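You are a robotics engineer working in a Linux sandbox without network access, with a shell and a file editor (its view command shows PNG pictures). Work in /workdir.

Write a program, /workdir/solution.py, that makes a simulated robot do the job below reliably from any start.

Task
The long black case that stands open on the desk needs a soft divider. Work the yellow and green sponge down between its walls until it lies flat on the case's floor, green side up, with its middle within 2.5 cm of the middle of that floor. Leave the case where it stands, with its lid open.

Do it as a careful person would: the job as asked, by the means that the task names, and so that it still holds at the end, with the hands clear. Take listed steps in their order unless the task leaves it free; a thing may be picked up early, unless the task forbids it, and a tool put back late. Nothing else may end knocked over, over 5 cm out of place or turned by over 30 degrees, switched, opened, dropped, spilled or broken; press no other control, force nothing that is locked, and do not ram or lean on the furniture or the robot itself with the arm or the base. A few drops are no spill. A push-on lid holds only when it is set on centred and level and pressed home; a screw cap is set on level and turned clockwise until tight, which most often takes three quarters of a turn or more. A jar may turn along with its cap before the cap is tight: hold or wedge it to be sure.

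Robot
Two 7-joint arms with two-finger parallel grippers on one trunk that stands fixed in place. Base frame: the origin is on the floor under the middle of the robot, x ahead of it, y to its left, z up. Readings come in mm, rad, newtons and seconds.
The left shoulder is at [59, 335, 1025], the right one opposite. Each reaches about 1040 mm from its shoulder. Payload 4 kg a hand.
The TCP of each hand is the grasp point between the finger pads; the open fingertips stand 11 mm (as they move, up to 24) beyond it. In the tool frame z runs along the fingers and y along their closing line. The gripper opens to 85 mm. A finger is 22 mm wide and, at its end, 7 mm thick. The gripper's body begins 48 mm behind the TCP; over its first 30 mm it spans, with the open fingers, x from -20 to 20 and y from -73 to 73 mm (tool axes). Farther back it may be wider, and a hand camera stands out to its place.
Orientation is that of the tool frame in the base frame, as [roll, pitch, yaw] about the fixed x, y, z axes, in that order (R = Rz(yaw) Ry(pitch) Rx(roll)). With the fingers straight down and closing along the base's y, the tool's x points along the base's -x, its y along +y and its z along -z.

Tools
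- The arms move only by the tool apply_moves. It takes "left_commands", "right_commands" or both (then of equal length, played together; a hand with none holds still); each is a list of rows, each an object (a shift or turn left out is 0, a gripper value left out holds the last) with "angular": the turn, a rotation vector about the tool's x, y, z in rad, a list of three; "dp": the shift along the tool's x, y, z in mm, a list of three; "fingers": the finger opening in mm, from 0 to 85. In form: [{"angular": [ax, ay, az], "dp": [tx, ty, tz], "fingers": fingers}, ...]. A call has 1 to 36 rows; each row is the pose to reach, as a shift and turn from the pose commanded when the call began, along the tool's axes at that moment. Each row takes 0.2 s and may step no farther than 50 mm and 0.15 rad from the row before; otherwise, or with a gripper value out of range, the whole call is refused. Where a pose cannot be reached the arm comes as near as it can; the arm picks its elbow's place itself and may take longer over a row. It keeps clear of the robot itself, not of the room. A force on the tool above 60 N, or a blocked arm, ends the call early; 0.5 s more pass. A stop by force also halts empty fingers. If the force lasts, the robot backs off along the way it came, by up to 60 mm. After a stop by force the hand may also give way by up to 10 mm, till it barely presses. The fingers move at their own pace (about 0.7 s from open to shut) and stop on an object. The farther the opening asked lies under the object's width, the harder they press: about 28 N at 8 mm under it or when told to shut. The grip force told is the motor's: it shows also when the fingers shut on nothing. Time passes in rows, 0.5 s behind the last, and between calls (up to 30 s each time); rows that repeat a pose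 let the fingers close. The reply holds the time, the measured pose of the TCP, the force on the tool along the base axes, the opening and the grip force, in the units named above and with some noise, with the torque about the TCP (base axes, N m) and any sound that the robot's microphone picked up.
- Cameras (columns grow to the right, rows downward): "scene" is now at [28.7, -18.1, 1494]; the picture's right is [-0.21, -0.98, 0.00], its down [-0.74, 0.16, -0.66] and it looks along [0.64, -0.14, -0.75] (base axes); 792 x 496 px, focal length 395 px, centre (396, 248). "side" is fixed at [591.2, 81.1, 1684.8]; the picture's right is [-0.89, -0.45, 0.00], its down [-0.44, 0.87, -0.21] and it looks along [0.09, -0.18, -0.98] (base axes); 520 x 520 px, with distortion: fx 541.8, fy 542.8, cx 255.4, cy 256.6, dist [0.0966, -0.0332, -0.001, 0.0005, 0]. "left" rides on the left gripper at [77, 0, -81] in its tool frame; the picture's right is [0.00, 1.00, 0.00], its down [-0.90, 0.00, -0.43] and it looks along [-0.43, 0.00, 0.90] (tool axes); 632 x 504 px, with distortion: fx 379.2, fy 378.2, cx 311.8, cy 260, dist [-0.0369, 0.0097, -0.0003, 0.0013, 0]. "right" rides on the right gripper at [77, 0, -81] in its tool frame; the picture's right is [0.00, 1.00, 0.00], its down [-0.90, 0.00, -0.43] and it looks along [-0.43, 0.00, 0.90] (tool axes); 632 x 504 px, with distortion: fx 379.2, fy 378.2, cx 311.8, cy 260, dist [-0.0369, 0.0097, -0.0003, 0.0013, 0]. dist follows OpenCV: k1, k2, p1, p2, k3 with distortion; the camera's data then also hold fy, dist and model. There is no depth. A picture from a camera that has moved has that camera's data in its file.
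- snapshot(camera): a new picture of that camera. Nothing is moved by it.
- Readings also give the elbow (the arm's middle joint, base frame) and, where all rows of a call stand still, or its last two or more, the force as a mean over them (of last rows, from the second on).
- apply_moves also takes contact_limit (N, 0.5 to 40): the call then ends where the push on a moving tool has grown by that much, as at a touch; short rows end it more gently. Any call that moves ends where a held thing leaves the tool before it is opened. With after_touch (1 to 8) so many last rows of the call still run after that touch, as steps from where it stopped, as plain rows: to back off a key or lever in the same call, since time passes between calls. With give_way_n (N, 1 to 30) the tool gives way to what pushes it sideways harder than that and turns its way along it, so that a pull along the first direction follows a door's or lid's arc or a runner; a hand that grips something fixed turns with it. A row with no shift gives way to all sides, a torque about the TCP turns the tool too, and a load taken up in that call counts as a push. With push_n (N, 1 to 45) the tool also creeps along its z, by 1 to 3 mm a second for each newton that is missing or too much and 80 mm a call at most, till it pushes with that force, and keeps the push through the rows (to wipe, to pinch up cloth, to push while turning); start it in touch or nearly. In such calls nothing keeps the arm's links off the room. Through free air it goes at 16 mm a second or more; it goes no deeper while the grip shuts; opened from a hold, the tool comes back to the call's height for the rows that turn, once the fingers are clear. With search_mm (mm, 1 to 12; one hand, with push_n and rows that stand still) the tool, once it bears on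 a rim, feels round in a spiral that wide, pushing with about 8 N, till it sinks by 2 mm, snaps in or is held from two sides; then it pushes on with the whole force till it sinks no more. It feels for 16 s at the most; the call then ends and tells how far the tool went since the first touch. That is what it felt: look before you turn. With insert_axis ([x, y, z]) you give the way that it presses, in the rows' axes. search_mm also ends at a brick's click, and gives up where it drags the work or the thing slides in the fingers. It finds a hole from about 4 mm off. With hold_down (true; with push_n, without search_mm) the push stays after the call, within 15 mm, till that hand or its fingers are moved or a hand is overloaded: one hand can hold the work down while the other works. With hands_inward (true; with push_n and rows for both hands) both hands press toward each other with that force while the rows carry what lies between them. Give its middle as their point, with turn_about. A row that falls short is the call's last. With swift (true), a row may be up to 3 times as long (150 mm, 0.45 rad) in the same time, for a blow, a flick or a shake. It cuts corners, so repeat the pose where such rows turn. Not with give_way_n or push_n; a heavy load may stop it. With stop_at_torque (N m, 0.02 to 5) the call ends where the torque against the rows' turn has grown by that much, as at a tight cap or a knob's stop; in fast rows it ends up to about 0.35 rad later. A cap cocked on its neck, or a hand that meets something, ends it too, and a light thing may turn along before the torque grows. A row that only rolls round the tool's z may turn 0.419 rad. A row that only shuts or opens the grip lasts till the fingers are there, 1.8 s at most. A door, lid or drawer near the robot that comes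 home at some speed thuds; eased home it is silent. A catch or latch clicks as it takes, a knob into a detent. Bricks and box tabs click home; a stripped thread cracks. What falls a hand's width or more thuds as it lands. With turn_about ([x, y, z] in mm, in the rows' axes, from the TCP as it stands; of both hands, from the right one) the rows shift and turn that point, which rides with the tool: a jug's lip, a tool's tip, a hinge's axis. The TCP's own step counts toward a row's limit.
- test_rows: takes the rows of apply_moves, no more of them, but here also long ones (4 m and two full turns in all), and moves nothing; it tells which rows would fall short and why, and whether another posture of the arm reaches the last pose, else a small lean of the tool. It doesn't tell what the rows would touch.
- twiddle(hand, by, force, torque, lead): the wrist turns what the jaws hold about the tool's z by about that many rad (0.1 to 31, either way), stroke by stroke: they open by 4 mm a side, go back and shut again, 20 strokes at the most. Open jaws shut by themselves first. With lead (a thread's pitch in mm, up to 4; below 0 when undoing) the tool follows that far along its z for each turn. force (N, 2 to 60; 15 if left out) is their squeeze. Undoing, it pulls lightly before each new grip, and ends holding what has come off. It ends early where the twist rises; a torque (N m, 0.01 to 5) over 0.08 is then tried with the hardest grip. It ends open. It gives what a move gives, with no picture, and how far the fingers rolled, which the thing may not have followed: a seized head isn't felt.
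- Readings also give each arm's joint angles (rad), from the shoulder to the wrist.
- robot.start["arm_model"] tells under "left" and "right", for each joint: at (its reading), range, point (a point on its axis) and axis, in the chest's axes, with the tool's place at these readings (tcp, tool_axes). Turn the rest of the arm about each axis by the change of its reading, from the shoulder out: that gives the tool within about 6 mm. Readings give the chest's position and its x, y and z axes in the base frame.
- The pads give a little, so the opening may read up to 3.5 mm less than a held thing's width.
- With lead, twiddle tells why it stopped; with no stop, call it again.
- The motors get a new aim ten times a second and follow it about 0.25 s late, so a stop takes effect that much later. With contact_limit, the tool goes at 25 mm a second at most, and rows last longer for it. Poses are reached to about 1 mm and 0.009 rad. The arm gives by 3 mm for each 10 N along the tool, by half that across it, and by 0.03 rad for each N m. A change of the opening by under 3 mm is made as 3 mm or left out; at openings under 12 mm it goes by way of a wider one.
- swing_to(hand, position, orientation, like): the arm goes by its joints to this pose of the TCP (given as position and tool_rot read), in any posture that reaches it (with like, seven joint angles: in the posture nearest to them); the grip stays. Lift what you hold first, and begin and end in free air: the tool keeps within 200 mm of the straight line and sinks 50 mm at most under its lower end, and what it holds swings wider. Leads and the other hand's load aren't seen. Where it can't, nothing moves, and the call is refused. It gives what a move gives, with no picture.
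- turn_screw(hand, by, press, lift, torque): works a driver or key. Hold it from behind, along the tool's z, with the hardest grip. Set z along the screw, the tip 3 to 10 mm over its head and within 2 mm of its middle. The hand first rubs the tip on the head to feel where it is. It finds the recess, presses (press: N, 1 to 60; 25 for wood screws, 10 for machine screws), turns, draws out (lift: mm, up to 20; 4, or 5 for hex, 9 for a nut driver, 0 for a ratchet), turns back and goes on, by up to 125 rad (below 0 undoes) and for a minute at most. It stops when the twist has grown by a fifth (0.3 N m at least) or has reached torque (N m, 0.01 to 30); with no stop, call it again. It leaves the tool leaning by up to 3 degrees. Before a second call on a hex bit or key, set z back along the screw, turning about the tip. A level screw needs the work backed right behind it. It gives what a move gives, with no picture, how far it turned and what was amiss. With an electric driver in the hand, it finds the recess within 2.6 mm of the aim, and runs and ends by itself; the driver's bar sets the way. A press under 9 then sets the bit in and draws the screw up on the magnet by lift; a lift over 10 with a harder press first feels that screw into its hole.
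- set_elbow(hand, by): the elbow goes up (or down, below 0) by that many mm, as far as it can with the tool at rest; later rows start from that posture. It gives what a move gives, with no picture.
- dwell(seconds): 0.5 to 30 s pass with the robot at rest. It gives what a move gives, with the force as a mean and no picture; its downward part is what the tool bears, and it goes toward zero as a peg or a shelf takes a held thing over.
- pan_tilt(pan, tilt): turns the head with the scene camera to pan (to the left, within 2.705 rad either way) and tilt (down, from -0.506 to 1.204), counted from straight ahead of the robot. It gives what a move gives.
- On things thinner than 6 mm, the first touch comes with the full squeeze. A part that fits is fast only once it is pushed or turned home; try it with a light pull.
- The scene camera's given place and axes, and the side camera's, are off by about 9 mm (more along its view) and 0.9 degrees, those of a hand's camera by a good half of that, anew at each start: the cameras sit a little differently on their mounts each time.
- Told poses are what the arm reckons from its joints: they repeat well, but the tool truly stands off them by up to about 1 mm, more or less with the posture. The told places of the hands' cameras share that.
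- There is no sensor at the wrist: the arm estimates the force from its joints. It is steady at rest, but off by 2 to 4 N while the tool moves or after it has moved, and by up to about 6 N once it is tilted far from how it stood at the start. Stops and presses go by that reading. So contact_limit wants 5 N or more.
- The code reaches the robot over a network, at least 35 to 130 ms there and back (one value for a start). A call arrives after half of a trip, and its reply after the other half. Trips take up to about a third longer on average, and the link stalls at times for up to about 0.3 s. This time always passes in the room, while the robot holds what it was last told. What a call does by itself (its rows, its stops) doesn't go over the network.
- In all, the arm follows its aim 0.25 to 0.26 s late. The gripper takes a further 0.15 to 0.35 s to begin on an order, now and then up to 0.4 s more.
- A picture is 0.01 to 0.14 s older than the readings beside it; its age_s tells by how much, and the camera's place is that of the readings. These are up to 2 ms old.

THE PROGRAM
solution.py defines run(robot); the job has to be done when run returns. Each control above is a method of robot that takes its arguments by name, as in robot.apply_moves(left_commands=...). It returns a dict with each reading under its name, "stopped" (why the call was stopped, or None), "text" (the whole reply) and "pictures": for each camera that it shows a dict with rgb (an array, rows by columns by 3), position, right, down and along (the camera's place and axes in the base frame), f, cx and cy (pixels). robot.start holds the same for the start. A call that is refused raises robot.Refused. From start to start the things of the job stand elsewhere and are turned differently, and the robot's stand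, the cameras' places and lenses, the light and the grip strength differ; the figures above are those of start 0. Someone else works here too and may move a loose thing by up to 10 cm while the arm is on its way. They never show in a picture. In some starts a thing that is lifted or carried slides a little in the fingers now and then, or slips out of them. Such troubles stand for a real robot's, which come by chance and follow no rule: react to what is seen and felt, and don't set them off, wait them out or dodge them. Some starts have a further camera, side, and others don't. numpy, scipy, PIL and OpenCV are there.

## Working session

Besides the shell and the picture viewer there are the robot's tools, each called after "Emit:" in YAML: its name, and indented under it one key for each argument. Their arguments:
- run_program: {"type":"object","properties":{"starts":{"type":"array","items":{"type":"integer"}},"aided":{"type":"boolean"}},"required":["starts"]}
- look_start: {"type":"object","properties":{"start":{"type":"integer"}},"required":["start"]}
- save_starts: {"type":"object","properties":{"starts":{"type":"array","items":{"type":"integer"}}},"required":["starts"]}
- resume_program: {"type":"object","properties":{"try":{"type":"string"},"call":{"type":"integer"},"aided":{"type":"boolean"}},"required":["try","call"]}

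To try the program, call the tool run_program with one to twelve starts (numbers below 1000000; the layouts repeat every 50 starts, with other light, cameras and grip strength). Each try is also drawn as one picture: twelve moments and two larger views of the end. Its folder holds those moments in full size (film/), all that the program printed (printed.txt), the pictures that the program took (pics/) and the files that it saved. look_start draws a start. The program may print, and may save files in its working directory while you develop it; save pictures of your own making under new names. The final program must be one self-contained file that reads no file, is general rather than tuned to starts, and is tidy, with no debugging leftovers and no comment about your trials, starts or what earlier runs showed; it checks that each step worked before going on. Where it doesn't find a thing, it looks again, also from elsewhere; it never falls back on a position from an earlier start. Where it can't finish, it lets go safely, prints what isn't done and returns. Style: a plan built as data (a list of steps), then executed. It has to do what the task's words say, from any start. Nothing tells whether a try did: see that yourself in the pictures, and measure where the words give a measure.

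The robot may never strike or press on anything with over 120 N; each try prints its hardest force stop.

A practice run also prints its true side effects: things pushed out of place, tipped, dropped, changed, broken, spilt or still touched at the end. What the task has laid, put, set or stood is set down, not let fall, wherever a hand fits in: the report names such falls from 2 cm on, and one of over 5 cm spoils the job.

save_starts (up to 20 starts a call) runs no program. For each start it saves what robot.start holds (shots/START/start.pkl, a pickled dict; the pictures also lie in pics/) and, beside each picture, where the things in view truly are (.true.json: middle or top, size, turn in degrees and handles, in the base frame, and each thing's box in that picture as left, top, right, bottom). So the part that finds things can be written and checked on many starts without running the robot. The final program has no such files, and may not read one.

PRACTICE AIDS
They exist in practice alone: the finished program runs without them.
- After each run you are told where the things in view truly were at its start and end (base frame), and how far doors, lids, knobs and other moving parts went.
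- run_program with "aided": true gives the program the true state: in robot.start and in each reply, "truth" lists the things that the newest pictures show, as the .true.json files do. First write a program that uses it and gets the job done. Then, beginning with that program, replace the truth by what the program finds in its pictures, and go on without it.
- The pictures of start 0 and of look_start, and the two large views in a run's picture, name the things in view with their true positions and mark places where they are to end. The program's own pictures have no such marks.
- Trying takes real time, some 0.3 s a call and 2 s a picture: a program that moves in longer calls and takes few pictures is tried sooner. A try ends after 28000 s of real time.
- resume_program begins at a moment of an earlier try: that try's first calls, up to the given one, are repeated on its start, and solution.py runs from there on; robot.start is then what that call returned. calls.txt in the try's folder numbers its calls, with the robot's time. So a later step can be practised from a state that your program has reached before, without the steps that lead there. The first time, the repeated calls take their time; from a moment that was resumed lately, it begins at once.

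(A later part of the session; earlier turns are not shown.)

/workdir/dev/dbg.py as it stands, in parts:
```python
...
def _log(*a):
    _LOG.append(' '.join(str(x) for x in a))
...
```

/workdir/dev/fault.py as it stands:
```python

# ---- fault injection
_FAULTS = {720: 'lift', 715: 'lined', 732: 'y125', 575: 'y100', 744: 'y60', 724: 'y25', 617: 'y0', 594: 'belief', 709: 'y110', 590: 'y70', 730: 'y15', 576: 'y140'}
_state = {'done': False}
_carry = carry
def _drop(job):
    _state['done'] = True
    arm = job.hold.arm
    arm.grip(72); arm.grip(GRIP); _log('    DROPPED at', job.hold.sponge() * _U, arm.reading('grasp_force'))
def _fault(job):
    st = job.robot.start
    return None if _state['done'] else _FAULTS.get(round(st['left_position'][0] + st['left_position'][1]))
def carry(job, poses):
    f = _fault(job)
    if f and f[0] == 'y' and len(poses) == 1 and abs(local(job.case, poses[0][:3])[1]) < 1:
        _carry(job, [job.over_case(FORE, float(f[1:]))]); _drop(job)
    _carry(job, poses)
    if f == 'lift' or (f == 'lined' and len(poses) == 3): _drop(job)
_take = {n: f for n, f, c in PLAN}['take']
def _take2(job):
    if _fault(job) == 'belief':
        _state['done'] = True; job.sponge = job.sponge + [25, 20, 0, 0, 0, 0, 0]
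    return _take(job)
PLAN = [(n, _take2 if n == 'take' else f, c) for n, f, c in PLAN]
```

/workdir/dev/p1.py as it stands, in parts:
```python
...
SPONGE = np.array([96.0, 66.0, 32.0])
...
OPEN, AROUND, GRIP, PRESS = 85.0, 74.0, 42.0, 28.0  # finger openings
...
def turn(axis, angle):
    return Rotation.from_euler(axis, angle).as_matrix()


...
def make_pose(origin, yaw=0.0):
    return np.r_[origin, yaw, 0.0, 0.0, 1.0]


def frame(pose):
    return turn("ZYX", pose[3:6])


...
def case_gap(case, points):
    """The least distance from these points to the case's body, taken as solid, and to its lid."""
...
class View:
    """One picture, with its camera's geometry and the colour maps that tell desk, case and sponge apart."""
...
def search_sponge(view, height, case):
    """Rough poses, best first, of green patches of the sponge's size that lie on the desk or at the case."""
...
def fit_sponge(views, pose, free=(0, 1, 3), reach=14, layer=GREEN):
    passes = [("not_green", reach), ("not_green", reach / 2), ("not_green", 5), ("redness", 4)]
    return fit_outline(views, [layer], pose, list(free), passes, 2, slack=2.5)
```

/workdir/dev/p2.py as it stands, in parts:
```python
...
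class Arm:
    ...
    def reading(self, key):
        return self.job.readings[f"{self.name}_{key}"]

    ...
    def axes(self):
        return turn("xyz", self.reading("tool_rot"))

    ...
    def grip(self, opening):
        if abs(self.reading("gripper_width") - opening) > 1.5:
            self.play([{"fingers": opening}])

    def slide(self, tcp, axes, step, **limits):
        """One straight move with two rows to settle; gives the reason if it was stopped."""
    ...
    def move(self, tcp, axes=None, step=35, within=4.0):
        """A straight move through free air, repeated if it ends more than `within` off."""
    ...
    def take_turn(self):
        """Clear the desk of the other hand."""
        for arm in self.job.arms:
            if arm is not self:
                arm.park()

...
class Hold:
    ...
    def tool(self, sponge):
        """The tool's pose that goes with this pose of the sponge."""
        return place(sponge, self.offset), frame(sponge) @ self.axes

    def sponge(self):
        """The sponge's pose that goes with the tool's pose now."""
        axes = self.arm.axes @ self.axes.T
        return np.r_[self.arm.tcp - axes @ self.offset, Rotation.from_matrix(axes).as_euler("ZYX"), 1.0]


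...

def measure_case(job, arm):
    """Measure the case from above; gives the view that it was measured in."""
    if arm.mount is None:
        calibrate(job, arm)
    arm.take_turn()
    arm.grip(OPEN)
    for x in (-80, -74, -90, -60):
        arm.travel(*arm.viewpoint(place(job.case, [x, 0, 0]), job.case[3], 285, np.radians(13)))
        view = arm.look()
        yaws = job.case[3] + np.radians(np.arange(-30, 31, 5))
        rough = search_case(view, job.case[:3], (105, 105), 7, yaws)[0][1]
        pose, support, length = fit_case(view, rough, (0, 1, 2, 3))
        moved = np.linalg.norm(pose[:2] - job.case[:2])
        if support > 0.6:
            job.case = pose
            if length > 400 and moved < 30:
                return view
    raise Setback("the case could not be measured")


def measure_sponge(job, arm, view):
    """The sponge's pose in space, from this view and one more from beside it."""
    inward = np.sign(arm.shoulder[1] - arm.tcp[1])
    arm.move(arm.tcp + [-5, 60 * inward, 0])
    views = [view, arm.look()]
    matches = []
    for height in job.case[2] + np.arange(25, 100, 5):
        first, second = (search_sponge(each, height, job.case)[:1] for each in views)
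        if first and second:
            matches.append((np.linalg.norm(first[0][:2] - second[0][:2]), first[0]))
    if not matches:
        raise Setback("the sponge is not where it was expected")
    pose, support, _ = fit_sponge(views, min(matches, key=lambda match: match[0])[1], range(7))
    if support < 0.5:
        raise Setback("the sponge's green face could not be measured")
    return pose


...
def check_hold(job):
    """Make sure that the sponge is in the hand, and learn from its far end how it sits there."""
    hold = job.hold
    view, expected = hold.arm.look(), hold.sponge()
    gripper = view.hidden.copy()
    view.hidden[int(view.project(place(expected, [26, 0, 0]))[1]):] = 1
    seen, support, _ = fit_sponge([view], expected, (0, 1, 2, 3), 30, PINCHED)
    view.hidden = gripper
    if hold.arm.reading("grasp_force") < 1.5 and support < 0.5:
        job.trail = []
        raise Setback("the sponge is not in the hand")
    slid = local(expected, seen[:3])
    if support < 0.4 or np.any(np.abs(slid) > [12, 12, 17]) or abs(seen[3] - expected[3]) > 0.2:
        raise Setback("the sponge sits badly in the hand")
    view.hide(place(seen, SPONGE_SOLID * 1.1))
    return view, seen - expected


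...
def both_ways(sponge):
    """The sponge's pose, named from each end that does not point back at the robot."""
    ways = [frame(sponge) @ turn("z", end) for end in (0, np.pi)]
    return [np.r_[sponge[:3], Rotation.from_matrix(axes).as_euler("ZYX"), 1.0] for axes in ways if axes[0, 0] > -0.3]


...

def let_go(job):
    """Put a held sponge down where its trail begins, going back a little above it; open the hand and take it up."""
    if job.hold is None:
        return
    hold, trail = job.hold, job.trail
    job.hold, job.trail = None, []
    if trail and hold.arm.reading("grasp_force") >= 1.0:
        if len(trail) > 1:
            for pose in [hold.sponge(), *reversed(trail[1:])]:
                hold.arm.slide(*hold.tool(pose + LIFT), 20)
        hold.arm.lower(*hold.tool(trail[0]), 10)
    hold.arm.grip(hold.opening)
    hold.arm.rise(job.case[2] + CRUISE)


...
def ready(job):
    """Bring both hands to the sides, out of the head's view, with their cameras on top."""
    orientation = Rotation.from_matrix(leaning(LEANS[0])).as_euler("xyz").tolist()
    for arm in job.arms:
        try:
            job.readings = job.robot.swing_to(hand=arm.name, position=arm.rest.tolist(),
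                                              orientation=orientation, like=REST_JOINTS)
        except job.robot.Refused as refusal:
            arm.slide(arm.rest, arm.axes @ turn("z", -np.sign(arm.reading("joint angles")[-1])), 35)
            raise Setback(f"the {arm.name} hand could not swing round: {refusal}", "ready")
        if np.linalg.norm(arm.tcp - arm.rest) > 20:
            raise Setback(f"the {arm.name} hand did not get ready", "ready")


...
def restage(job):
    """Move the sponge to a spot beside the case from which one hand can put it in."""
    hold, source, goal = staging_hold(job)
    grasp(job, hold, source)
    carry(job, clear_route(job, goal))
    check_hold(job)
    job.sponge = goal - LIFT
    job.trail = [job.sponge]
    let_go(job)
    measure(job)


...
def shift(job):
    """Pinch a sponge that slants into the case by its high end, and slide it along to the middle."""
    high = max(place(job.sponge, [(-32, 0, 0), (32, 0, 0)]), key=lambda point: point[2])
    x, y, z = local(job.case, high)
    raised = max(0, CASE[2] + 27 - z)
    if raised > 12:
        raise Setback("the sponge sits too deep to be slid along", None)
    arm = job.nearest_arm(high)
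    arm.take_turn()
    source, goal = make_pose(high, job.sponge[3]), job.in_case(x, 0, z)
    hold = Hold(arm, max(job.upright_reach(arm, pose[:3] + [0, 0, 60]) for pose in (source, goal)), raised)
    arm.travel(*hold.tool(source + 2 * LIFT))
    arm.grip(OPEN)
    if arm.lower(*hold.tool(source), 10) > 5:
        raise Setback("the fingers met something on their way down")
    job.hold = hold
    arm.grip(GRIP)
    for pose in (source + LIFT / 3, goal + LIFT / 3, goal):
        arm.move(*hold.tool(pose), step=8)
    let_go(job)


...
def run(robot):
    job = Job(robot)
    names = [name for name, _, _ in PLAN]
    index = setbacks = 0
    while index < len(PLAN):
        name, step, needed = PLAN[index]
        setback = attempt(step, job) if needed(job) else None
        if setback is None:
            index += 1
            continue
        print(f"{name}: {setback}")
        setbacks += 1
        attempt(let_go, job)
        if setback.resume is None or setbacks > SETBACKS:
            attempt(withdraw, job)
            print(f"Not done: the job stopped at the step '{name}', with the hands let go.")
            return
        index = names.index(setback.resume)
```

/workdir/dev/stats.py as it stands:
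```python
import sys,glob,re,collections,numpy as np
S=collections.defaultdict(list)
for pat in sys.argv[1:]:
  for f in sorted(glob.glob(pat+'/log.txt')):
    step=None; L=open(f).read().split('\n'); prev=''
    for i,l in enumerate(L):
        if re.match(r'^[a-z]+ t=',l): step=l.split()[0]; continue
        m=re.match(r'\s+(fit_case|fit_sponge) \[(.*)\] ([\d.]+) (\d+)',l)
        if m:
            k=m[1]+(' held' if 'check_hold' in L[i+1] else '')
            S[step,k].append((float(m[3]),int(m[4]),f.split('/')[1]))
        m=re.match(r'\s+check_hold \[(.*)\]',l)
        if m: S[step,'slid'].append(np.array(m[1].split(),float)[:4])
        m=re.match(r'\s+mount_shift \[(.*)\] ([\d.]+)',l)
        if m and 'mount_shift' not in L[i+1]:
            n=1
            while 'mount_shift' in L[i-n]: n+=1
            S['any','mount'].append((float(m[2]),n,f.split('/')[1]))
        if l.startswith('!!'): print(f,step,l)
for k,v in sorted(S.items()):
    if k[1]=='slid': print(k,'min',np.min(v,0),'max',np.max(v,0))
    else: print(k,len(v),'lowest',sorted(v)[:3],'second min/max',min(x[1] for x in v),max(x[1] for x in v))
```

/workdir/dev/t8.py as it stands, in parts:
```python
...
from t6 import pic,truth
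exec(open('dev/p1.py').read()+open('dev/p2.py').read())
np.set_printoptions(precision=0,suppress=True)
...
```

View /tmp/m.png

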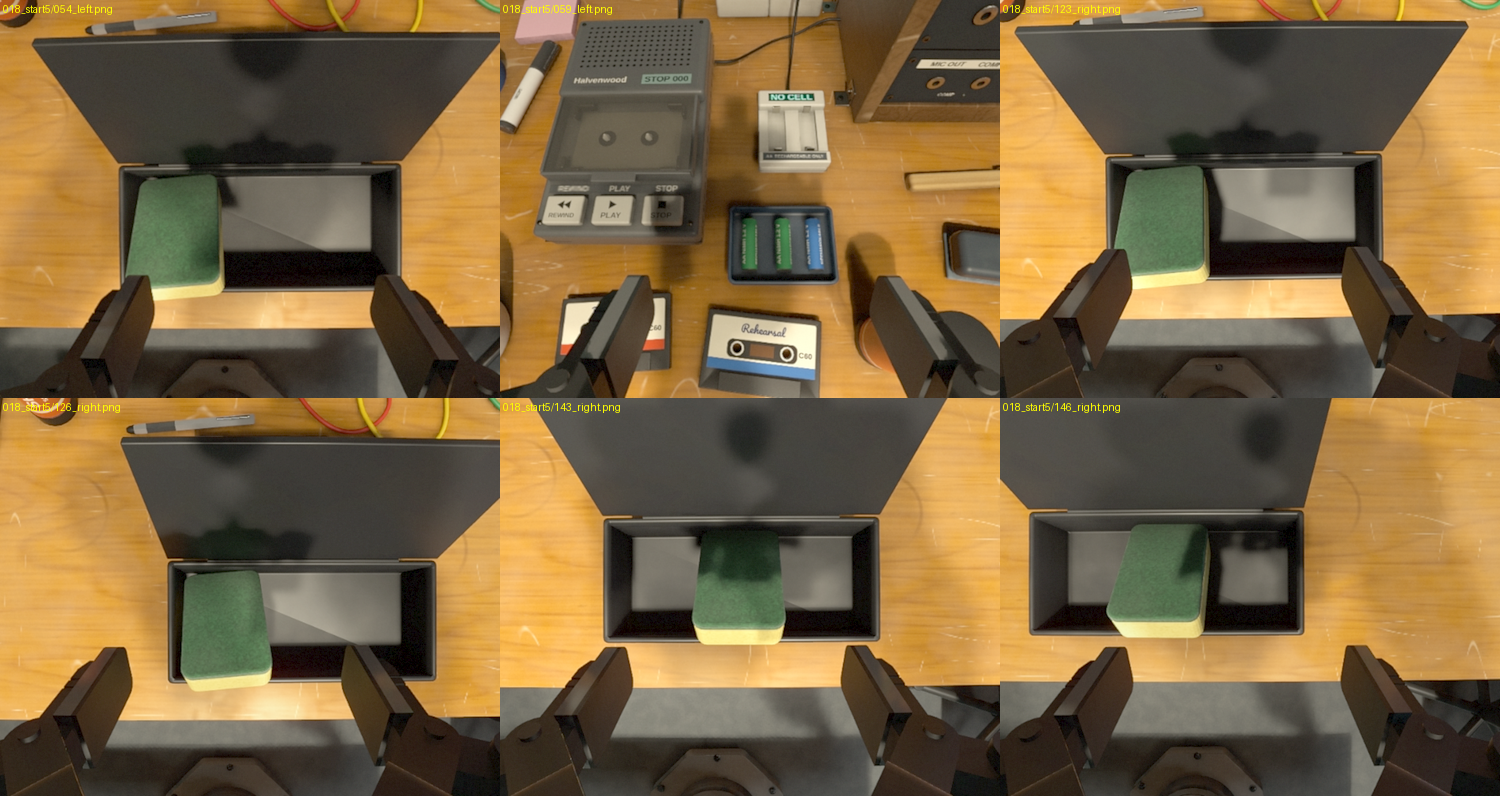

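```bash
cd /workdir && python - <<'E'
s=open('dev/p2.py').read()
def rep(old,new):
    global s
    assert s.count(old)==1,(s.count(old),old)
    s=s.replace(old,new)
rep('''    pose, support, _ = fit_sponge(views, min(matches, key=lambda match: match[0])[1], range(7))
''','''    rough = min(matches, key=lambda match: match[0])[1]
    fits = [fit_sponge(views, np.r_[rough[:4], slant, rough[5:]], range(7)) for slant in (0, 0.55, -0.55)]
    pose, support, _ = max(fits, key=lambda fit: fit[1])
''')
rep('''    measure_case(job, arm)
    for _ in range(3):
        arm.take_turn()
''','''    for pose in search_sponge(measure_case(job, arm), job.case[2] + SPONGE[2], job.case)[:1]:
        if case_gap(job.case, [pose[:3]]) < 20:
            job.sponge = pose
    for _ in range(3):
        arm.take_turn()
''')
rep('''def let_go(job):
    """Put a held sponge down where its trail begins, going back a little above it; open the hand and take it up."""
''','''def let_go(job, opening=None):
    """Put a held sponge down where its trail begins, going back a little above it; open and raise the hand."""
''')
rep('''    hold.arm.grip(hold.opening)
    hold.arm.rise''','''    hold.arm.grip(opening or hold.opening)
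    hold.arm.rise''')
rep('''    job.trail = [job.sponge]
    let_go(job)
''','''    job.trail = [job.sponge]
    let_go(job, OPEN)
''')
rep('''    job.trail = []
    let_go(job)
    if short''','''    job.trail = []
    let_go(job, OPEN)
    if short''')
rep('''        arm.move(*hold.tool(pose), step=8)
    let_go(job)
''','''        arm.move(*hold.tool(pose), step=8)
    let_go(job, OPEN)
''')
open('dev/p2.py','w').write(s)
E
cat dev/p1.py dev/p2.py > /tmp/sol.py
cat > /tmp/t.py <<'E'
import sys,json,time; sys.path.insert(0,'/tmp')
from sol import *
from PIL import Image
np.set_printoptions(precision=1,suppress=True)
def load(p,shift):
    d=json.load(open(p+'.json')); d['rgb']=np.array(Image.open(p+'.png').convert('RGB')); return View(d,shift)
U=np.array([1,1,1,57.3,57.3,57.3,96])
def go(run,a,b,shift,case):
    views=[load(f'runs/{run}/pics/{n}',shift) for n in (a,b)]
    matches=[]
    for h in case[2]+np.arange(25,100,5):
        f,s=(search_sponge(e,h,case)[:1] for e in views)
        if f and s: matches.append((np.linalg.norm(f[0][:2]-s[0][:2]),f[0]))
    rough=min(matches,key=lambda m:m[0])[1]; print('rough',rough*U)
    for sl in (0,.55,-.55):
        t=time.time(); r=fit_sponge(views,np.r_[rough[:4],sl,rough[5:]],range(7)); print(sl,r[0]*U,round(r[1],2),round(time.time()-t,2))
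c=make_pose([749,-99,749.5])
go('018_start5','143_right','146_right',[4.2,6,-1.2],c)
go('018_start5','176_right','178_right',[4.2,6,-1.2],c)
go('018_start5','237_right','239_right',[4.2,6,-1.2],c)
E
python /tmp/t.py; ls runs/018_start7/pics | grep png | tr '\n' ' '
```

```text
rough [747.6 -97.8 819.5   0.1   0.    0.   96. ]
0 [739.9 -97.7 816.3   0.   33.7  -0.6 130.4] 0.48 0.11
0.55 [754.3 -97.8 806.5   0.   34.2  -0.1  96. ] 0.82 0.07
-0.55 [769.1 -98.6 799.   -1.   32.8  -1.5 130.7] 0.37 0.13
rough [752.9 -96.4 784.5   0.3   0.    0.   96. ]
0 [750.9 -96.6 788.9  -0.2   1.2  -3.2  93.6] 0.9 0.07
0.55 [750.9 -96.6 788.9  -0.2   1.3  -3.2  93.6] 0.9 0.08
-0.55 [750.9 -96.6 788.9  -0.2   1.2  -3.2  93.6] 0.9 0.07
rough [753.2 -96.2 784.5   0.2   0.    0.   96. ]
0 [751.1 -96.6 787.9  -0.3   1.1  -2.2  93.6] 0.93 0.06
0.55 [751.1 -96.6 787.9  -0.3   1.1  -2.2  93.6] 0.93 0.08
-0.55 [751.1 -96.6 787.9  -0.3   1.1  -2.2  93.6] 0.93 0.08
000_left.png 000_right.png 000_scene.png 000_side.png 006_scene.png 009_left.png 011_left.png 015_left.png 018_left.png 023_left.png 026_left.png 030_left.png 033_left.png 034_scene.png 040_left.png 047_scene.png 049_scene.png 051_scene.png 053_left.png 058_left.png 061_left.png 064_left.png 079_right.png 083_right.png 085_right.png 090_scene.png 092_scene.png 094_scene.png 096_left.png 101_right.png 105_right.png 107_right.png 110_right.png 112_right.png 116_right.png 122_right.png 128_right.png 134_right.png 143_right.png 145_right.png 
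```

```bash
cd /workdir && cat dev/p1.py dev/p2.py dev/dbg.py dev/fault.py > solution.py && python -c "import solution; print('ok')"
```

```text
ok
```

Emit:
run_program:
  starts: [9,5,7,11,13,2]
  aided: true

```text
start 9: the program ran to its end; ended at 151 s after 98 calls; force stops 0; side effects: none; picture: runs/019_start9/film.png
truly, at the start (base frame, mm): sponge middle [728.0, 130.0, 766.0]; microphone case inside top [750.0, -50.0, 755.0], turned -90.0 degrees; microphone case middle [750.0, -50.0, 776.0], turned -90.0 degrees; microphone case lid middle [825.0, -50.0, 848.0], turned to 115.0 degrees (shut 0.0, open 115.0)
truly, at the end (base frame, mm): sponge middle [755.0, -48.0, 771.0]; microphone case inside top [754.0, -50.0, 755.0], turned -90.0 degrees; microfibre cloth middle [820.0, -549.0, 753.0], its own corners [[655.0, -380.0, 753.0], [653.0, -703.0, 754.0], [976.0, -712.0, 753.0], [978.0, -389.0, 755.0]], 100% lying open
truly, parts that move: microphone case lid turns from 0 (shut) to 115 (open) degrees: 115 at the start, 115 to 115 on the way, 115 at the end
wedge: the sponge is not in the hand
The sponge lies flat across the case, 3 mm from the middle of its floor.

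start 5: the program ran to its end; ended at 155 s after 99 calls; force stops 0; side effects: none; picture: runs/019_start5/film.png
truly, at the start (base frame, mm): sponge middle [779.0, 96.0, 766.0]; microphone case inside top [750.0, -100.0, 755.0], turned -90.0 degrees; microphone case middle [750.0, -100.0, 776.0], turned -90.0 degrees; microphone case lid middle [825.0, -100.0, 848.0], turned to 115.0 degrees (shut 0.0, open 115.0)
truly, at the end (base frame, mm): sponge middle [754.0, -100.0, 771.0]; microphone case inside top [754.0, -100.0, 755.0], turned -90.0 degrees; microphone case middle [754.0, -100.0, 776.0], turned -90.0 degrees; microphone case lid middle [829.0, -100.0, 848.0], turned to 115.0 degrees (shut 0.0, open 115.0)
truly, parts that move: microphone case lid turns from 0 (shut) to 115 (open) degrees: 115 at the start, 115 to 115 on the way, 115 at the end; tape stop key slides from 0 (shut) to 4 (open) mm: -0 at the start, -0 to -0 on the way, -0 at the end
wedge: the sponge is not in the hand
The sponge lies flat across the case, 3 mm from the middle of its floor.

start 7: the program ran to its end; ended at 196 s after 128 calls; force stops 0; side effects: none; picture: runs/019_start7/film.png
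truly, at the start (base frame, mm): sponge middle [738.0, 208.0, 766.0]; microphone case inside top [750.0, -50.0, 755.0], turned -90.0 degrees; microphone case middle [750.0, -50.0, 776.0], turned -90.0 degrees; microphone case lid middle [825.0, -50.0, 848.0], turned to 115.0 degrees (shut 0.0, open 115.0)
truly, at the end (base frame, mm): sponge middle [754.0, -48.0, 771.0]; microphone case inside top [754.0, -50.0, 755.0], turned -90.0 degrees; microfibre cloth middle [820.0, -549.0, 753.0], its own corners [[655.0, -380.0, 753.0], [653.0, -703.0, 754.0], [976.0, -712.0, 753.0], [978.0, -389.0, 755.0]], 100% lying open
truly, parts that move: microphone case lid turns from 0 (shut) to 115 (open) degrees: 115 at the start, 115 to 115 on the way, 115 at the end; tape stop key slides from 0 (shut) to 4 (open) mm: -0 at the start, -0 to -0 on the way, -0 at the end; tape play key slides from 0 (shut) to 4 (open) mm: -0 at the start, -0 to -0 on the way, -0 at the end
wedge: the sponge is not in the hand
The sponge lies flat across the case, 3 mm from the middle of its floor.

start 11: the program ran to its end; ended at 140 s after 98 calls; force stops 0; side effects: none; picture: runs/019_start11/film.png
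truly, at the start (base frame, mm): sponge middle [814.0, 180.0, 766.0]; microphone case inside top [800.0, -50.0, 755.0], turned -90.0 degrees; microphone case middle [800.0, -50.0, 776.0], turned -90.0 degrees; microphone case lid middle [875.0, -50.0, 848.0], turned to 115.0 degrees (shut 0.0, open 115.0)
truly, at the end (base frame, mm): sponge middle [805.0, -47.0, 771.0]; microphone case inside top [805.0, -50.0, 755.0], turned -90.0 degrees
truly, parts that move: microphone case lid turns from 0 (shut) to 115 (open) degrees: 115 at the start, 115 to 115 on the way, 115 at the end; tape stop key slides from 0 (shut) to 4 (open) mm: -0 at the start, -0 to -0 on the way, -0 at the end; tape play key slides from 0 (shut) to 4 (open) mm: -0 at the start, -0 to -0 on the way, -0 at the end; tape rewind key slides from 0 (shut) to 4 (open) mm: -0 at the start, -0 to -0 on the way, -0 at the end
wedge: the sponge sits badly in the hand
The sponge lies flat across the case, 5 mm from the middle of its floor.

start 13: the program ran to its end; ended at 153 s after 94 calls; force stops 0; side effects: none; picture: runs/019_start13/film.png
truly, at the start (base frame, mm): sponge middle [758.0, 142.0, 766.0]; microphone case inside top [800.0, -50.0, 755.0], turned -90.0 degrees
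truly, at the end (base frame, mm): sponge middle [797.0, -51.0, 771.0]; microphone case inside top [797.0, -50.0, 755.0], turned -90.0 degrees
truly, parts that move: microphone case lid turns from 0 (shut) to 115 (open) degrees: 115 at the start, 115 to 115 on the way, 115 at the end; tape stop key slides from 0 (shut) to 4 (open) mm: -0 at the start, -0 to -0 on the way, -0 at the end
take: the sponge has moved
The sponge lies flat across the case, 2 mm from the middle of its floor.

start 2: the program ran to its end; ended at 147 s after 95 calls; force stops 0; side effects: none; picture: runs/019_start2/film.png
truly, at the start (base frame, mm): sponge middle [768.0, 81.0, 766.0]; microphone case inside top [800.0, -150.0, 755.0], turned -90.0 degrees; microphone case middle [800.0, -150.0, 776.0], turned -90.0 degrees; microphone case lid middle [875.0, -150.0, 848.0], turned to 115.0 degrees (shut 0.0, open 115.0)
truly, at the end (base frame, mm): sponge middle [798.0, -151.0, 771.0]; microphone case inside top [798.0, -150.0, 755.0], turned -90.0 degrees; microphone case middle [798.0, -150.0, 776.0], turned -90.0 degrees; microphone case lid middle [873.0, -150.0, 848.0], turned to 115.0 degrees (shut 0.0, open 115.0)
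truly, parts that move: microphone case lid turns from 0 (shut) to 115 (open) degrees: 115 at the start, 115 to 115 on the way, 115 at the end; tape stop key slides from 0 (shut) to 4 (open) mm: -0 at the start, -0 to -0 on the way, -0 at the end; tape play key slides from 0 (shut) to 4 (open) mm: -0 at the start, -0 to -0 on the way, -0 at the end
bring: the sponge is not in the hand
The sponge lies flat across the case, 2 mm from the middle of its floor.
```

```bash
cd /workdir && cat dev/p1.py dev/p2.py dev/dbg.py > solution.py && python -c "import solution; print('ok')"
```

```text
ok
```

Emit:
run_program:
  starts: [118,268,301,410,513,604,715,816,908,1206,1317,1403]

```text
start 118: the program ran to its end; ended at 156 s after 98 calls; force stops 0; side effects: none; picture: runs/020_start118/film.png
truly, at the start (base frame, mm): sponge middle [864.0, 64.0, 766.0]; microphone case inside top [850.0, -100.0, 755.0], turned -90.0 degrees
truly, at the end (base frame, mm): sponge middle [850.0, -100.0, 772.0]; microphone case inside top [850.0, -100.0, 755.0], turned -90.0 degrees
truly, parts that move: microphone case lid turns from 0 (shut) to 115 (open) degrees: 115 at the start, 115 to 115 on the way, 115 at the end; tape stop key slides from 0 (shut) to 4 (open) mm: -0 at the start, -0 to -0 on the way, -0 at the end
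The sponge lies flat across the case, 2 mm from the middle of its floor.

start 268: the program ran to its end; ended at 153 s after 100 calls; force stops 0; side effects: none; picture: runs/020_start268/film.png
truly, at the start (base frame, mm): sponge middle [864.0, 64.0, 766.0]; microphone case inside top [850.0, -100.0, 755.0], turned -90.0 degrees
truly, at the end (base frame, mm): sponge middle [846.0, -100.0, 771.0]; microphone case inside top [845.0, -100.0, 755.0], turned -90.0 degrees
truly, parts that move: microphone case lid turns from 0 (shut) to 115 (open) degrees: 115 at the start, 115 to 115 on the way, 115 at the end; tape stop key slides from 0 (shut) to 4 (open) mm: -0 at the start, -0 to -0 on the way, -0 at the end; tape play key slides from 0 (shut) to 4 (open) mm: -0 at the start, -0 to -0 on the way, -0 at the end; tape rewind key slides from 0 (shut) to 4 (open) mm: -0 at the start, -0 to -0 on the way, -0 at the end
The sponge lies flat across the case, 2 mm from the middle of its floor.

start 301: the program ran to its end; ended at 125 s after 77 calls; force stops 0; side effects: none; picture: runs/020_start301/film.png
truly, at the start (base frame, mm): sponge middle [802.0, 162.0, 766.0]; microphone case inside top [850.0, -100.0, 755.0], turned -90.0 degrees; microphone case middle [850.0, -100.0, 776.0], turned -90.0 degrees
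truly, at the end (base frame, mm): sponge middle [846.0, -100.0, 772.0]; microphone case inside top [846.0, -99.0, 755.0], turned -90.0 degrees
truly, parts that move: microphone case lid turns from 0 (shut) to 115 (open) degrees: 115 at the start, 115 to 115 on the way, 115 at the end; tape stop key slides from 0 (shut) to 4 (open) mm: -0 at the start, -0 to -0 on the way, -0 at the end; tape play key slides from 0 (shut) to 4 (open) mm: -0 at the start, -0 to -0 on the way, -0 at the end; top grey drawer unit drawer slides from 0 (shut) to 455 (open) mm: 0 at the start, 0 to 0 on the way, 0 at the end
The sponge lies flat across the case, 3 mm from the middle of its floor.

start 410: the program ran to its end; ended at 112 s after 73 calls; force stops 0; side effects: none; picture: runs/020_start410/film.png
truly, at the start (base frame, mm): sponge middle [860.0, 54.0, 766.0]; microphone case inside top [850.0, -150.0, 755.0], turned -90.0 degrees; microphone case middle [850.0, -150.0, 776.0], turned -90.0 degrees
truly, at the end (base frame, mm): sponge middle [849.0, -148.0, 771.0]; microphone case inside top [849.0, -150.0, 755.0], turned -90.0 degrees
truly, parts that move: microphone case lid turns from 0 (shut) to 115 (open) degrees: 115 at the start, 115 to 115 on the way, 115 at the end; tape stop key slides from 0 (shut) to 4 (open) mm: -0 at the start, -0 to -0 on the way, -0 at the end
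The sponge lies flat across the case, 3 mm from the middle of its floor.

start 513: the program ran to its end; ended at 130 s after 78 calls; force stops 0; side effects: none; picture: runs/020_start513/film.png
truly, at the start (base frame, mm): sponge middle [758.0, 142.0, 766.0]; microphone case inside top [800.0, -50.0, 755.0], turned -90.0 degrees; microphone case middle [800.0, -50.0, 776.0], turned -90.0 degrees; microphone case lid middle [875.0, -50.0, 848.0], turned to 115.0 degrees (shut 0.0, open 115.0)
truly, at the end (base frame, mm): sponge middle [798.0, -48.0, 771.0]; microphone case inside top [798.0, -50.0, 755.0], turned -90.0 degrees
truly, parts that move: microphone case lid turns from 0 (shut) to 115 (open) degrees: 115 at the start, 115 to 115 on the way, 115 at the end; tape stop key slides from 0 (shut) to 4 (open) mm: -0 at the start, -0 to -0 on the way, -0 at the end
The sponge lies flat across the case, 3 mm from the middle of its floor.

start 604: the program ran to its end; ended at 118 s after 73 calls; force stops 0; side effects: none; picture: runs/020_start604/film.png
truly, at the start (base frame, mm): sponge middle [750.0, 111.0, 766.0]; microphone case inside top [750.0, -100.0, 755.0], turned -90.0 degrees; microphone case middle [750.0, -100.0, 776.0], turned -90.0 degrees; microphone case lid middle [825.0, -100.0, 848.0], turned to 115.0 degrees (shut 0.0, open 115.0)
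truly, at the end (base frame, mm): sponge middle [748.0, -100.0, 771.0]; microphone case inside top [748.0, -100.0, 755.0], turned -90.0 degrees; microphone case middle [748.0, -100.0, 776.0], turned -90.0 degrees; microphone case lid middle [823.0, -100.0, 848.0], turned to 115.0 degrees (shut 0.0, open 115.0)
truly, parts that move: microphone case lid turns from 0 (shut) to 115 (open) degrees: 115 at the start, 115 to 115 on the way, 115 at the end; tape stop key slides from 0 (shut) to 4 (open) mm: -0 at the start, -0 to -0 on the way, -0 at the end
The sponge lies flat across the case, 2 mm from the middle of its floor.

start 715: the program ran to its end; ended at 122 s after 75 calls; force stops 0; side effects: none; picture: runs/020_start715/film.png
truly, at the start (base frame, mm): sponge middle [722.0, 99.0, 766.0]; microphone case inside top [750.0, -100.0, 755.0], turned -90.0 degrees; microphone case middle [750.0, -100.0, 776.0], turned -90.0 degrees
truly, at the end (base frame, mm): sponge middle [748.0, -99.0, 771.0]; microphone case inside top [748.0, -100.0, 755.0], turned -90.0 degrees; microphone case middle [748.0, -100.0, 776.0], turned -90.0 degrees; microphone case lid middle [823.0, -100.0, 848.0], turned to 115.0 degrees (shut 0.0, open 115.0)
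truly, parts that move: microphone case lid turns from 0 (shut) to 115 (open) degrees: 115 at the start, 115 to 115 on the way, 115 at the end; tape stop key slides from 0 (shut) to 4 (open) mm: -0 at the start, -0 to -0 on the way, -0 at the end
The sponge lies flat across the case, 2 mm from the middle of its floor.

start 816: the program ran to its end; ended at 121 s after 73 calls; force stops 0; side effects: none; picture: runs/020_start816/film.png
truly, at the start (base frame, mm): sponge middle [739.0, 118.0, 766.0]; microphone case inside top [750.0, -100.0, 755.0], turned -90.0 degrees; microphone case middle [750.0, -100.0, 776.0], turned -90.0 degrees; microphone case lid middle [825.0, -100.0, 848.0], turned to 115.0 degrees (shut 0.0, open 115.0)
truly, at the end (base frame, mm): sponge middle [749.0, -100.0, 771.0]; microphone case inside top [749.0, -100.0, 755.0], turned -90.0 degrees; microphone case middle [749.0, -100.0, 776.0], turned -90.0 degrees; microphone case lid middle [824.0, -100.0, 848.0], turned to 115.0 degrees (shut 0.0, open 115.0)
truly, parts that move: microphone case lid turns from 0 (shut) to 115 (open) degrees: 115 at the start, 115 to 115 on the way, 115 at the end; tape stop key slides from 0 (shut) to 4 (open) mm: -0 at the start, -0 to -0 on the way, -0 at the end; tape play key slides from 0 (shut) to 4 (open) mm: -0 at the start, -0 to -0 on the way, -0 at the end
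The sponge lies flat across the case, 2 mm from the middle of its floor.

start 908: the program ran to its end; ended at 125 s after 74 calls; force stops 0; side effects: none; picture: runs/020_start908/film.png
truly, at the start (base frame, mm): sponge middle [715.0, 182.0, 766.0]; microphone case inside top [750.0, -50.0, 755.0], turned -90.0 degrees; microphone case middle [750.0, -50.0, 776.0], turned -90.0 degrees; microphone case lid middle [825.0, -50.0, 848.0], turned to 115.0 degrees (shut 0.0, open 115.0)
truly, at the end (base frame, mm): sponge middle [749.0, -50.0, 771.0]; microphone case inside top [749.0, -50.0, 755.0], turned -90.0 degrees; microfibre cloth middle [820.0, -549.0, 753.0], its own corners [[655.0, -380.0, 753.0], [653.0, -703.0, 754.0], [976.0, -712.0, 753.0], [978.0, -389.0, 755.0]], 100% lying open
truly, parts that move: microphone case lid turns from 0 (shut) to 115 (open) degrees: 115 at the start, 115 to 115 on the way, 115 at the end; tape stop key slides from 0 (shut) to 4 (open) mm: -0 at the start, -0 to -0 on the way, -0 at the end; tape play key slides from 0 (shut) to 4 (open) mm: -0 at the start, -0 to -0 on the way, -0 at the end
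The sponge lies flat across the case, 3 mm from the middle of its floor.

start 1206: the program ran to its end; ended at 132 s after 80 calls; force stops 0; side effects: none; picture: runs/020_start1206/film.png
truly, at the start (base frame, mm): sponge middle [709.0, 91.0, 766.0]; microphone case inside top [750.0, -100.0, 755.0], turned -90.0 degrees; microphone case middle [750.0, -100.0, 776.0], turned -90.0 degrees; microphone case lid middle [825.0, -100.0, 848.0], turned to 115.0 degrees (shut 0.0, open 115.0)
truly, at the end (base frame, mm): sponge middle [748.0, -101.0, 771.0]; microphone case inside top [748.0, -100.0, 755.0], turned -90.0 degrees; microphone case middle [748.0, -100.0, 776.0], turned -90.0 degrees; microphone case lid middle [823.0, -100.0, 848.0], turned to 115.0 degrees (shut 0.0, open 115.0)
truly, parts that move: microphone case lid turns from 0 (shut) to 115 (open) degrees: 115 at the start, 115 to 115 on the way, 115 at the end; tape stop key slides from 0 (shut) to 4 (open) mm: -0 at the start, -0 to -0 on the way, -0 at the end
The sponge lies flat across the case, 2 mm from the middle of its floor.

start 1317: the program ran to its end; ended at 125 s after 80 calls; force stops 0; side effects: none; picture: runs/020_start1317/film.png
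truly, at the start (base frame, mm): sponge middle [798.0, 117.0, 766.0]; microphone case inside top [800.0, -50.0, 755.0], turned -90.0 degrees
truly, at the end (base frame, mm): sponge middle [797.0, -50.0, 771.0]; microphone case inside top [797.0, -50.0, 755.0], turned -90.0 degrees
truly, parts that move: microphone case lid turns from 0 (shut) to 115 (open) degrees: 115 at the start, 115 to 115 on the way, 115 at the end; tape stop key slides from 0 (shut) to 4 (open) mm: -0 at the start, -0 to -0 on the way, -0 at the end
The sponge lies flat across the case, 3 mm from the middle of its floor.

start 1403: the program ran to its end; ended at 126 s after 74 calls; force stops 0; side effects: none; picture: runs/020_start1403/film.png
truly, at the start (base frame, mm): sponge middle [763.0, 197.0, 766.0]; microphone case inside top [800.0, -50.0, 755.0], turned -90.0 degrees; microphone case middle [800.0, -50.0, 776.0], turned -90.0 degrees; microphone case lid middle [875.0, -50.0, 848.0], turned to 115.0 degrees (shut 0.0, open 115.0)
truly, at the end (base frame, mm): sponge middle [797.0, -50.0, 771.0]; microphone case inside top [797.0, -50.0, 755.0], turned -90.0 degrees
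truly, parts that move: microphone case lid turns from 0 (shut) to 115 (open) degrees: 115 at the start, 115 to 115 on the way, 115 at the end; tape stop key slides from 0 (shut) to 4 (open) mm: -0 at the start, -0 to -0 on the way, -0 at the end; tape play key slides from 0 (shut) to 4 (open) mm: -0 at the start, -0 to -0 on the way, -0 at the end
The sponge lies flat across the case, 2 mm from the middle of its floor.
```

```bash
cd /workdir && python dev/stats.py 'runs/020_*' | cut -c1-220; for s in 118 301; do tail -4 runs/020_start$s/log.txt; done; ls runs/020_start118/pics | grep png | tail -3; ls runs/020_start118/film
```

```text
('any', 'mount') 23 lowest [(0.9, 3, '020_start604'), (0.95, 2, '020_start1317'), (0.95, 2, '020_start410')] second min/max 2 4
('bring', 'fit_sponge held') 12 lowest [(0.9, 98, '020_start301'), (0.9, 100, '020_start513'), (0.9, 102, '020_start1403')] second min/max 96 102
('bring', 'slid') min [ 1.3 -0.5 -6.7 -0.6] max [ 2.6  0.5 -2.4  0.5]
('measure', 'fit_case') 13 lowest [(0.88, 546, '020_start410'), (0.93, 594, '020_start604'), (0.94, 570, '020_start1317')] second min/max 546 783
('measure', 'fit_sponge') 12 lowest [(0.97, 308, '020_start301'), (1.0, 308, '020_start118'), (1.0, 308, '020_start1206')] second min/max 308 308
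('press', 'fit_case') 72 lowest [(0.6, 417, '020_start410'), (0.61, 471, '020_start908'), (0.62, 465, '020_start908')] second min/max 396 615
('press', 'fit_sponge') 72 lowest [(0.85, 624, '020_start908'), (0.85, 624, '020_start908'), (0.85, 624, '020_start908')] second min/max 624 632
('restage', 'fit_case') 2 lowest [(0.99, 693, '020_start268'), (1.0, 711, '020_start118')] second min/max 693 711
('restage', 'fit_sponge') 6 lowest [(0.91, 234, '020_start118'), (0.93, 236, '020_start268'), (1.0, 308, '020_start118')] second min/max 234 308
('restage', 'fit_sponge held') 4 lowest [(0.88, 104, '020_start268'), (0.9, 104, '020_start118'), (0.9, 104, '020_start268')] second min/max 104 104
('restage', 'slid') min [ 2.4 -4.1 -7.4 -1.4] max [ 2.9 -3.2 -6.6 -1.1]
('survey', 'fit_case') 12 lowest [(0.75, 948, '020_start118'), (0.75, 948, '020_start715'), (0.77, 948, '020_start604')] second min/max 948 948
('take', 'fit_case') 1 lowest [(1.0, 606, '020_start1206')] second min/max 606 606
('take', 'fit_sponge') 24 lowest [(0.82, 212, '020_start604'), (0.86, 210, '020_start715'), (0.87, 206, '020_start301')] second min/max 200 308
('take', 'fit_sponge held') 12 lowest [(0.84, 102, '020_start604'), (0.89, 106, '020_start1206'), (0.9, 96, '020_start410')] second min/max 96 106
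('take', 'slid') min [ 1.1 -0.3 -6.6 -0.5] max [ 2.8  0.6 -2.6  0.5]
('wedge', 'fit_case') 12 lowest [(0.6, 219, '020_start513'), (0.68, 252, '020_start410'), (0.77, 246, '020_start1206')] second min/max 219 543
('wedge', 'fit_sponge held') 12 lowest [(0.9, 104, '020_start715'), (0.91, 106, '020_start1206'), (0.92, 98, '020_start410')] second min/max 98 106
('wedge', 'slid') min [ 1.  -0.4 -6.3 -0.5] max [ 2.6  0.6 -2.4  0.5]
    fit_sponge [847.7 -97.3 788.1  -0.4  -0.7  -0.5  95.1] 0.94 624
    fit_sponge [847.7 -97.3 788.1  -0.4  -0.7  -0.5  95.1] 0.94 624
    fit_sponge [847.7 -97.3 788.1  -0.4  -0.7  -0.5  95.1] 0.94 624
withdraw t=151
    fit_sponge [842.7 -99.6 787.7   0.2  -0.7  -0.6  95.4] 0.95 624
    fit_sponge [842.7 -99.6 787.7   0.2  -0.7  -0.6  95.4] 0.95 624
    fit_sponge [842.7 -99.6 787.7   0.2  -0.8  -0.6  95.4] 0.95 624
withdraw t=120
107_right.png
116_right.png
119_right.png
00_0s.png
01_15s.png
02_29s.png
03_40s.png
04_52s.png
05_70s.png
06_76s.png
07_95s.png
08_106s.png
09_120s.png
10_143s.png
11_156s.png
```

View /workdir/runs/020_start118/film.png

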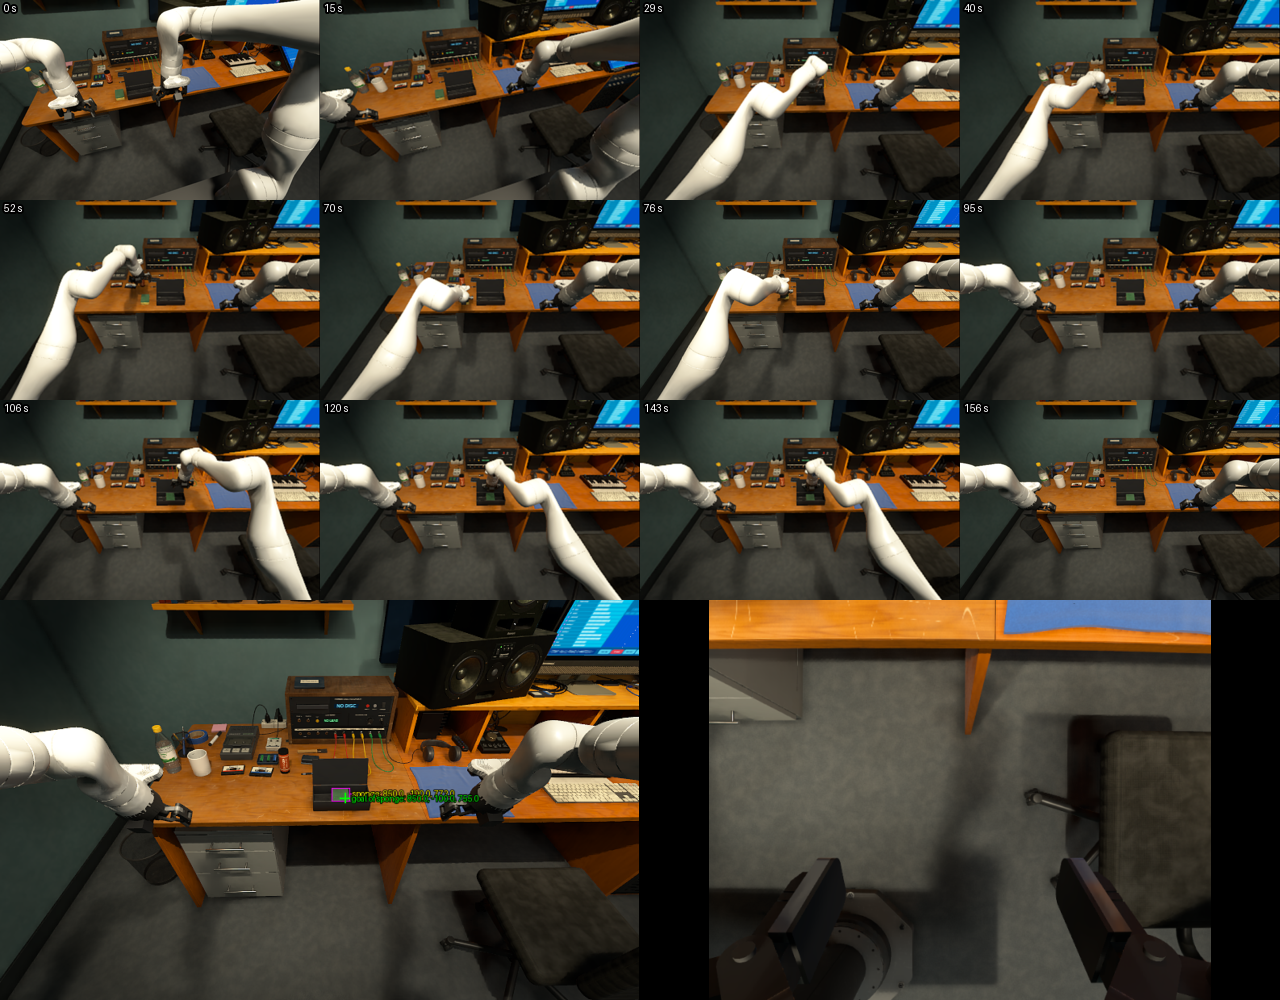

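```bash
cd /workdir && python - <<'E'
import pickle,numpy as np,glob
for p in sorted(glob.glob('shots/*/start.pkl'))[:3]:
    s=pickle.load(open(p,'rb'))
    for n in('left','right'):
        m=s['arm_model'][n]; print(n,np.round(np.array(m['axis'])[6],2),np.round(np.array(m['tool_axes']),2).tolist(),m['range'][6],s[n+'_joint angles'][6])
E
python - <<'E'
s=open('/workdir/dev/p2.py').read()
def rep(old,new):
    global s
    assert s.count(old)==1,(s.count(old),old)
    s=s.replace(old,new)
rep('''    for pose in search_sponge(measure_case(job, arm), job.case[2] + SPONGE[2], job.case)[:1]:
        if case_gap(job.case, [pose[:3]]) < 20:
            job.sponge = pose
''','''    found = search_sponge(measure_case(job, arm), job.case[2] + SPONGE[2], job.case)
    if found and case_gap(job.case, [found[0][:3]]) < 20:  # the head sees little of a sponge that lies there
        job.sponge = found[0]
''')
rep('''    """Make sure that the sponge is in the hand, and learn from its far end how it sits there."""
''','''    """Make sure that the sponge is in the hand; gives the view, and how far the sponge sits off its hold."""
''')
rep('''            print(f"Not done: the job stopped at the step '{name}', with the hands let go.")
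''','''            print(f"Not done: the sponge has not been seen seated with the hands clear. Stopped at '{name}'.")
''')
rep('''    return [np.r_[sponge[:3], Rotation.from_matrix(axes).as_euler("ZYX"), 1.0] for axes in ways if axes[0, 0] > -0.3]
''','''    return [pose_from(sponge[:3], axes) for axes in ways if axes[0, 0] > -0.3]
''')
rep('''        return np.r_[self.arm.tcp - axes @ self.offset, Rotation.from_matrix(axes).as_euler("ZYX"), 1.0]
''','''        return pose_from(self.arm.tcp - axes @ self.offset, axes)
''')
open('/workdir/dev/p2.py','w').write(s)
s=open('/workdir/dev/p1.py').read()
rep('''def frame(pose):
''','''def pose_from(origin, axes):
    return np.r_[origin, Rotation.from_matrix(axes).as_euler("ZYX"), 1.0]


def frame(pose):
''')
open('/workdir/dev/p1.py','w').write(s)
E
cat dev/p1.py dev/p2.py > /tmp/sol.py; awk '{ if (length($0)>112) print FILENAME": "FNR": "length($0)}' /tmp/sol.py; wc -l /tmp/sol.py
python - <<'E'
import ast,re,collections
src=open('/tmp/sol.py').read(); t=ast.parse(src)
names=[n.name for n in ast.walk(t) if isinstance(n,(ast.FunctionDef,ast.ClassDef))]+[x.id for n in t.body if isinstance(n,ast.Assign) for tg in n.targets for x in ast.walk(tg) if isinstance(x,ast.Name)]
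print([n for n in names if len(re.findall(r'\b'+n+r'\b',src))<2])
E
```

```text
left [ 0. -0. -1.] [[-1.0, 0.0, -0.0], [0.0, 1.0, -0.0], [0.0, -0.0, -1.0]] [-3.05433, 3.05433] 2.656
right [-0. -0.  1.] [[-1.0, 0.0, -0.0], [0.0, 1.0, 0.0], [0.0, 0.0, -1.0]] [-3.05433, 3.05433] 2.342
left [ 0.  0. -1.] [[-1.0, 0.0, -0.0], [0.0, 1.0, 0.0], [0.0, 0.0, -1.0]] [-3.05433, 3.05433] 2.691
right [-0. -0.  1.] [[-1.0, 0.0, -0.0], [0.0, 1.0, 0.0], [0.0, 0.0, -1.0]] [-3.05433, 3.05433] 2.475
left [-0. -0. -1.] [[-1.0, -0.0, 0.0], [-0.0, 1.0, -0.0], [-0.0, -0.0, -1.0]] [-3.05433, 3.05433] 2.525
right [-0. -0.  1.] [[-1.0, 0.0, -0.0], [0.0, 1.0, 0.0], [0.0, 0.0, -1.0]] [-3.05433, 3.05433] 2.552
967 /tmp/sol.py
['run']
```

```bash
cd /workdir && python - <<'E'
s=open('/workdir/dev/p2.py').read()
old='''            arm.slide(arm.rest, arm.axes @ turn("z", -np.sign(arm.reading("joint angles")[-1])), 35)
'''
new='''            unwind = -np.sign(arm.reading("joint angles")[-1] * arm.shoulder[1])  # the arms mirror each other
            arm.slide(arm.rest, arm.axes @ turn("z", unwind), 35)
'''
assert old in s
open('/workdir/dev/p2.py','w').write(s.replace(old,new))
E
cat > dev/fault2.py <<'E'

# ---- refuse the first swing of each hand
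_run = run
class _Proxy:
    def __init__(self, robot): self._r, self._seen = robot, set()
    def __getattr__(self, k): return getattr(self._r, k)
    def swing_to(self, **k):
        if k['hand'] not in self._seen:
            self._seen.add(k['hand']); raise self._r.Refused('injected')
        return self._r.swing_to(**k)
    def apply_moves(self, **k):
        r = self._r.apply_moves(**k)
        if r['clock'] < 30: _log('q7', r['left_joint angles'][-1], r['right_joint angles'][-1])
        return r
def run(robot):
    _run(_Proxy(robot))
E
cat dev/p1.py dev/p2.py dev/dbg.py dev/fault2.py > solution.py && python -c "import solution; print('ok')"
```

```text
ok
```

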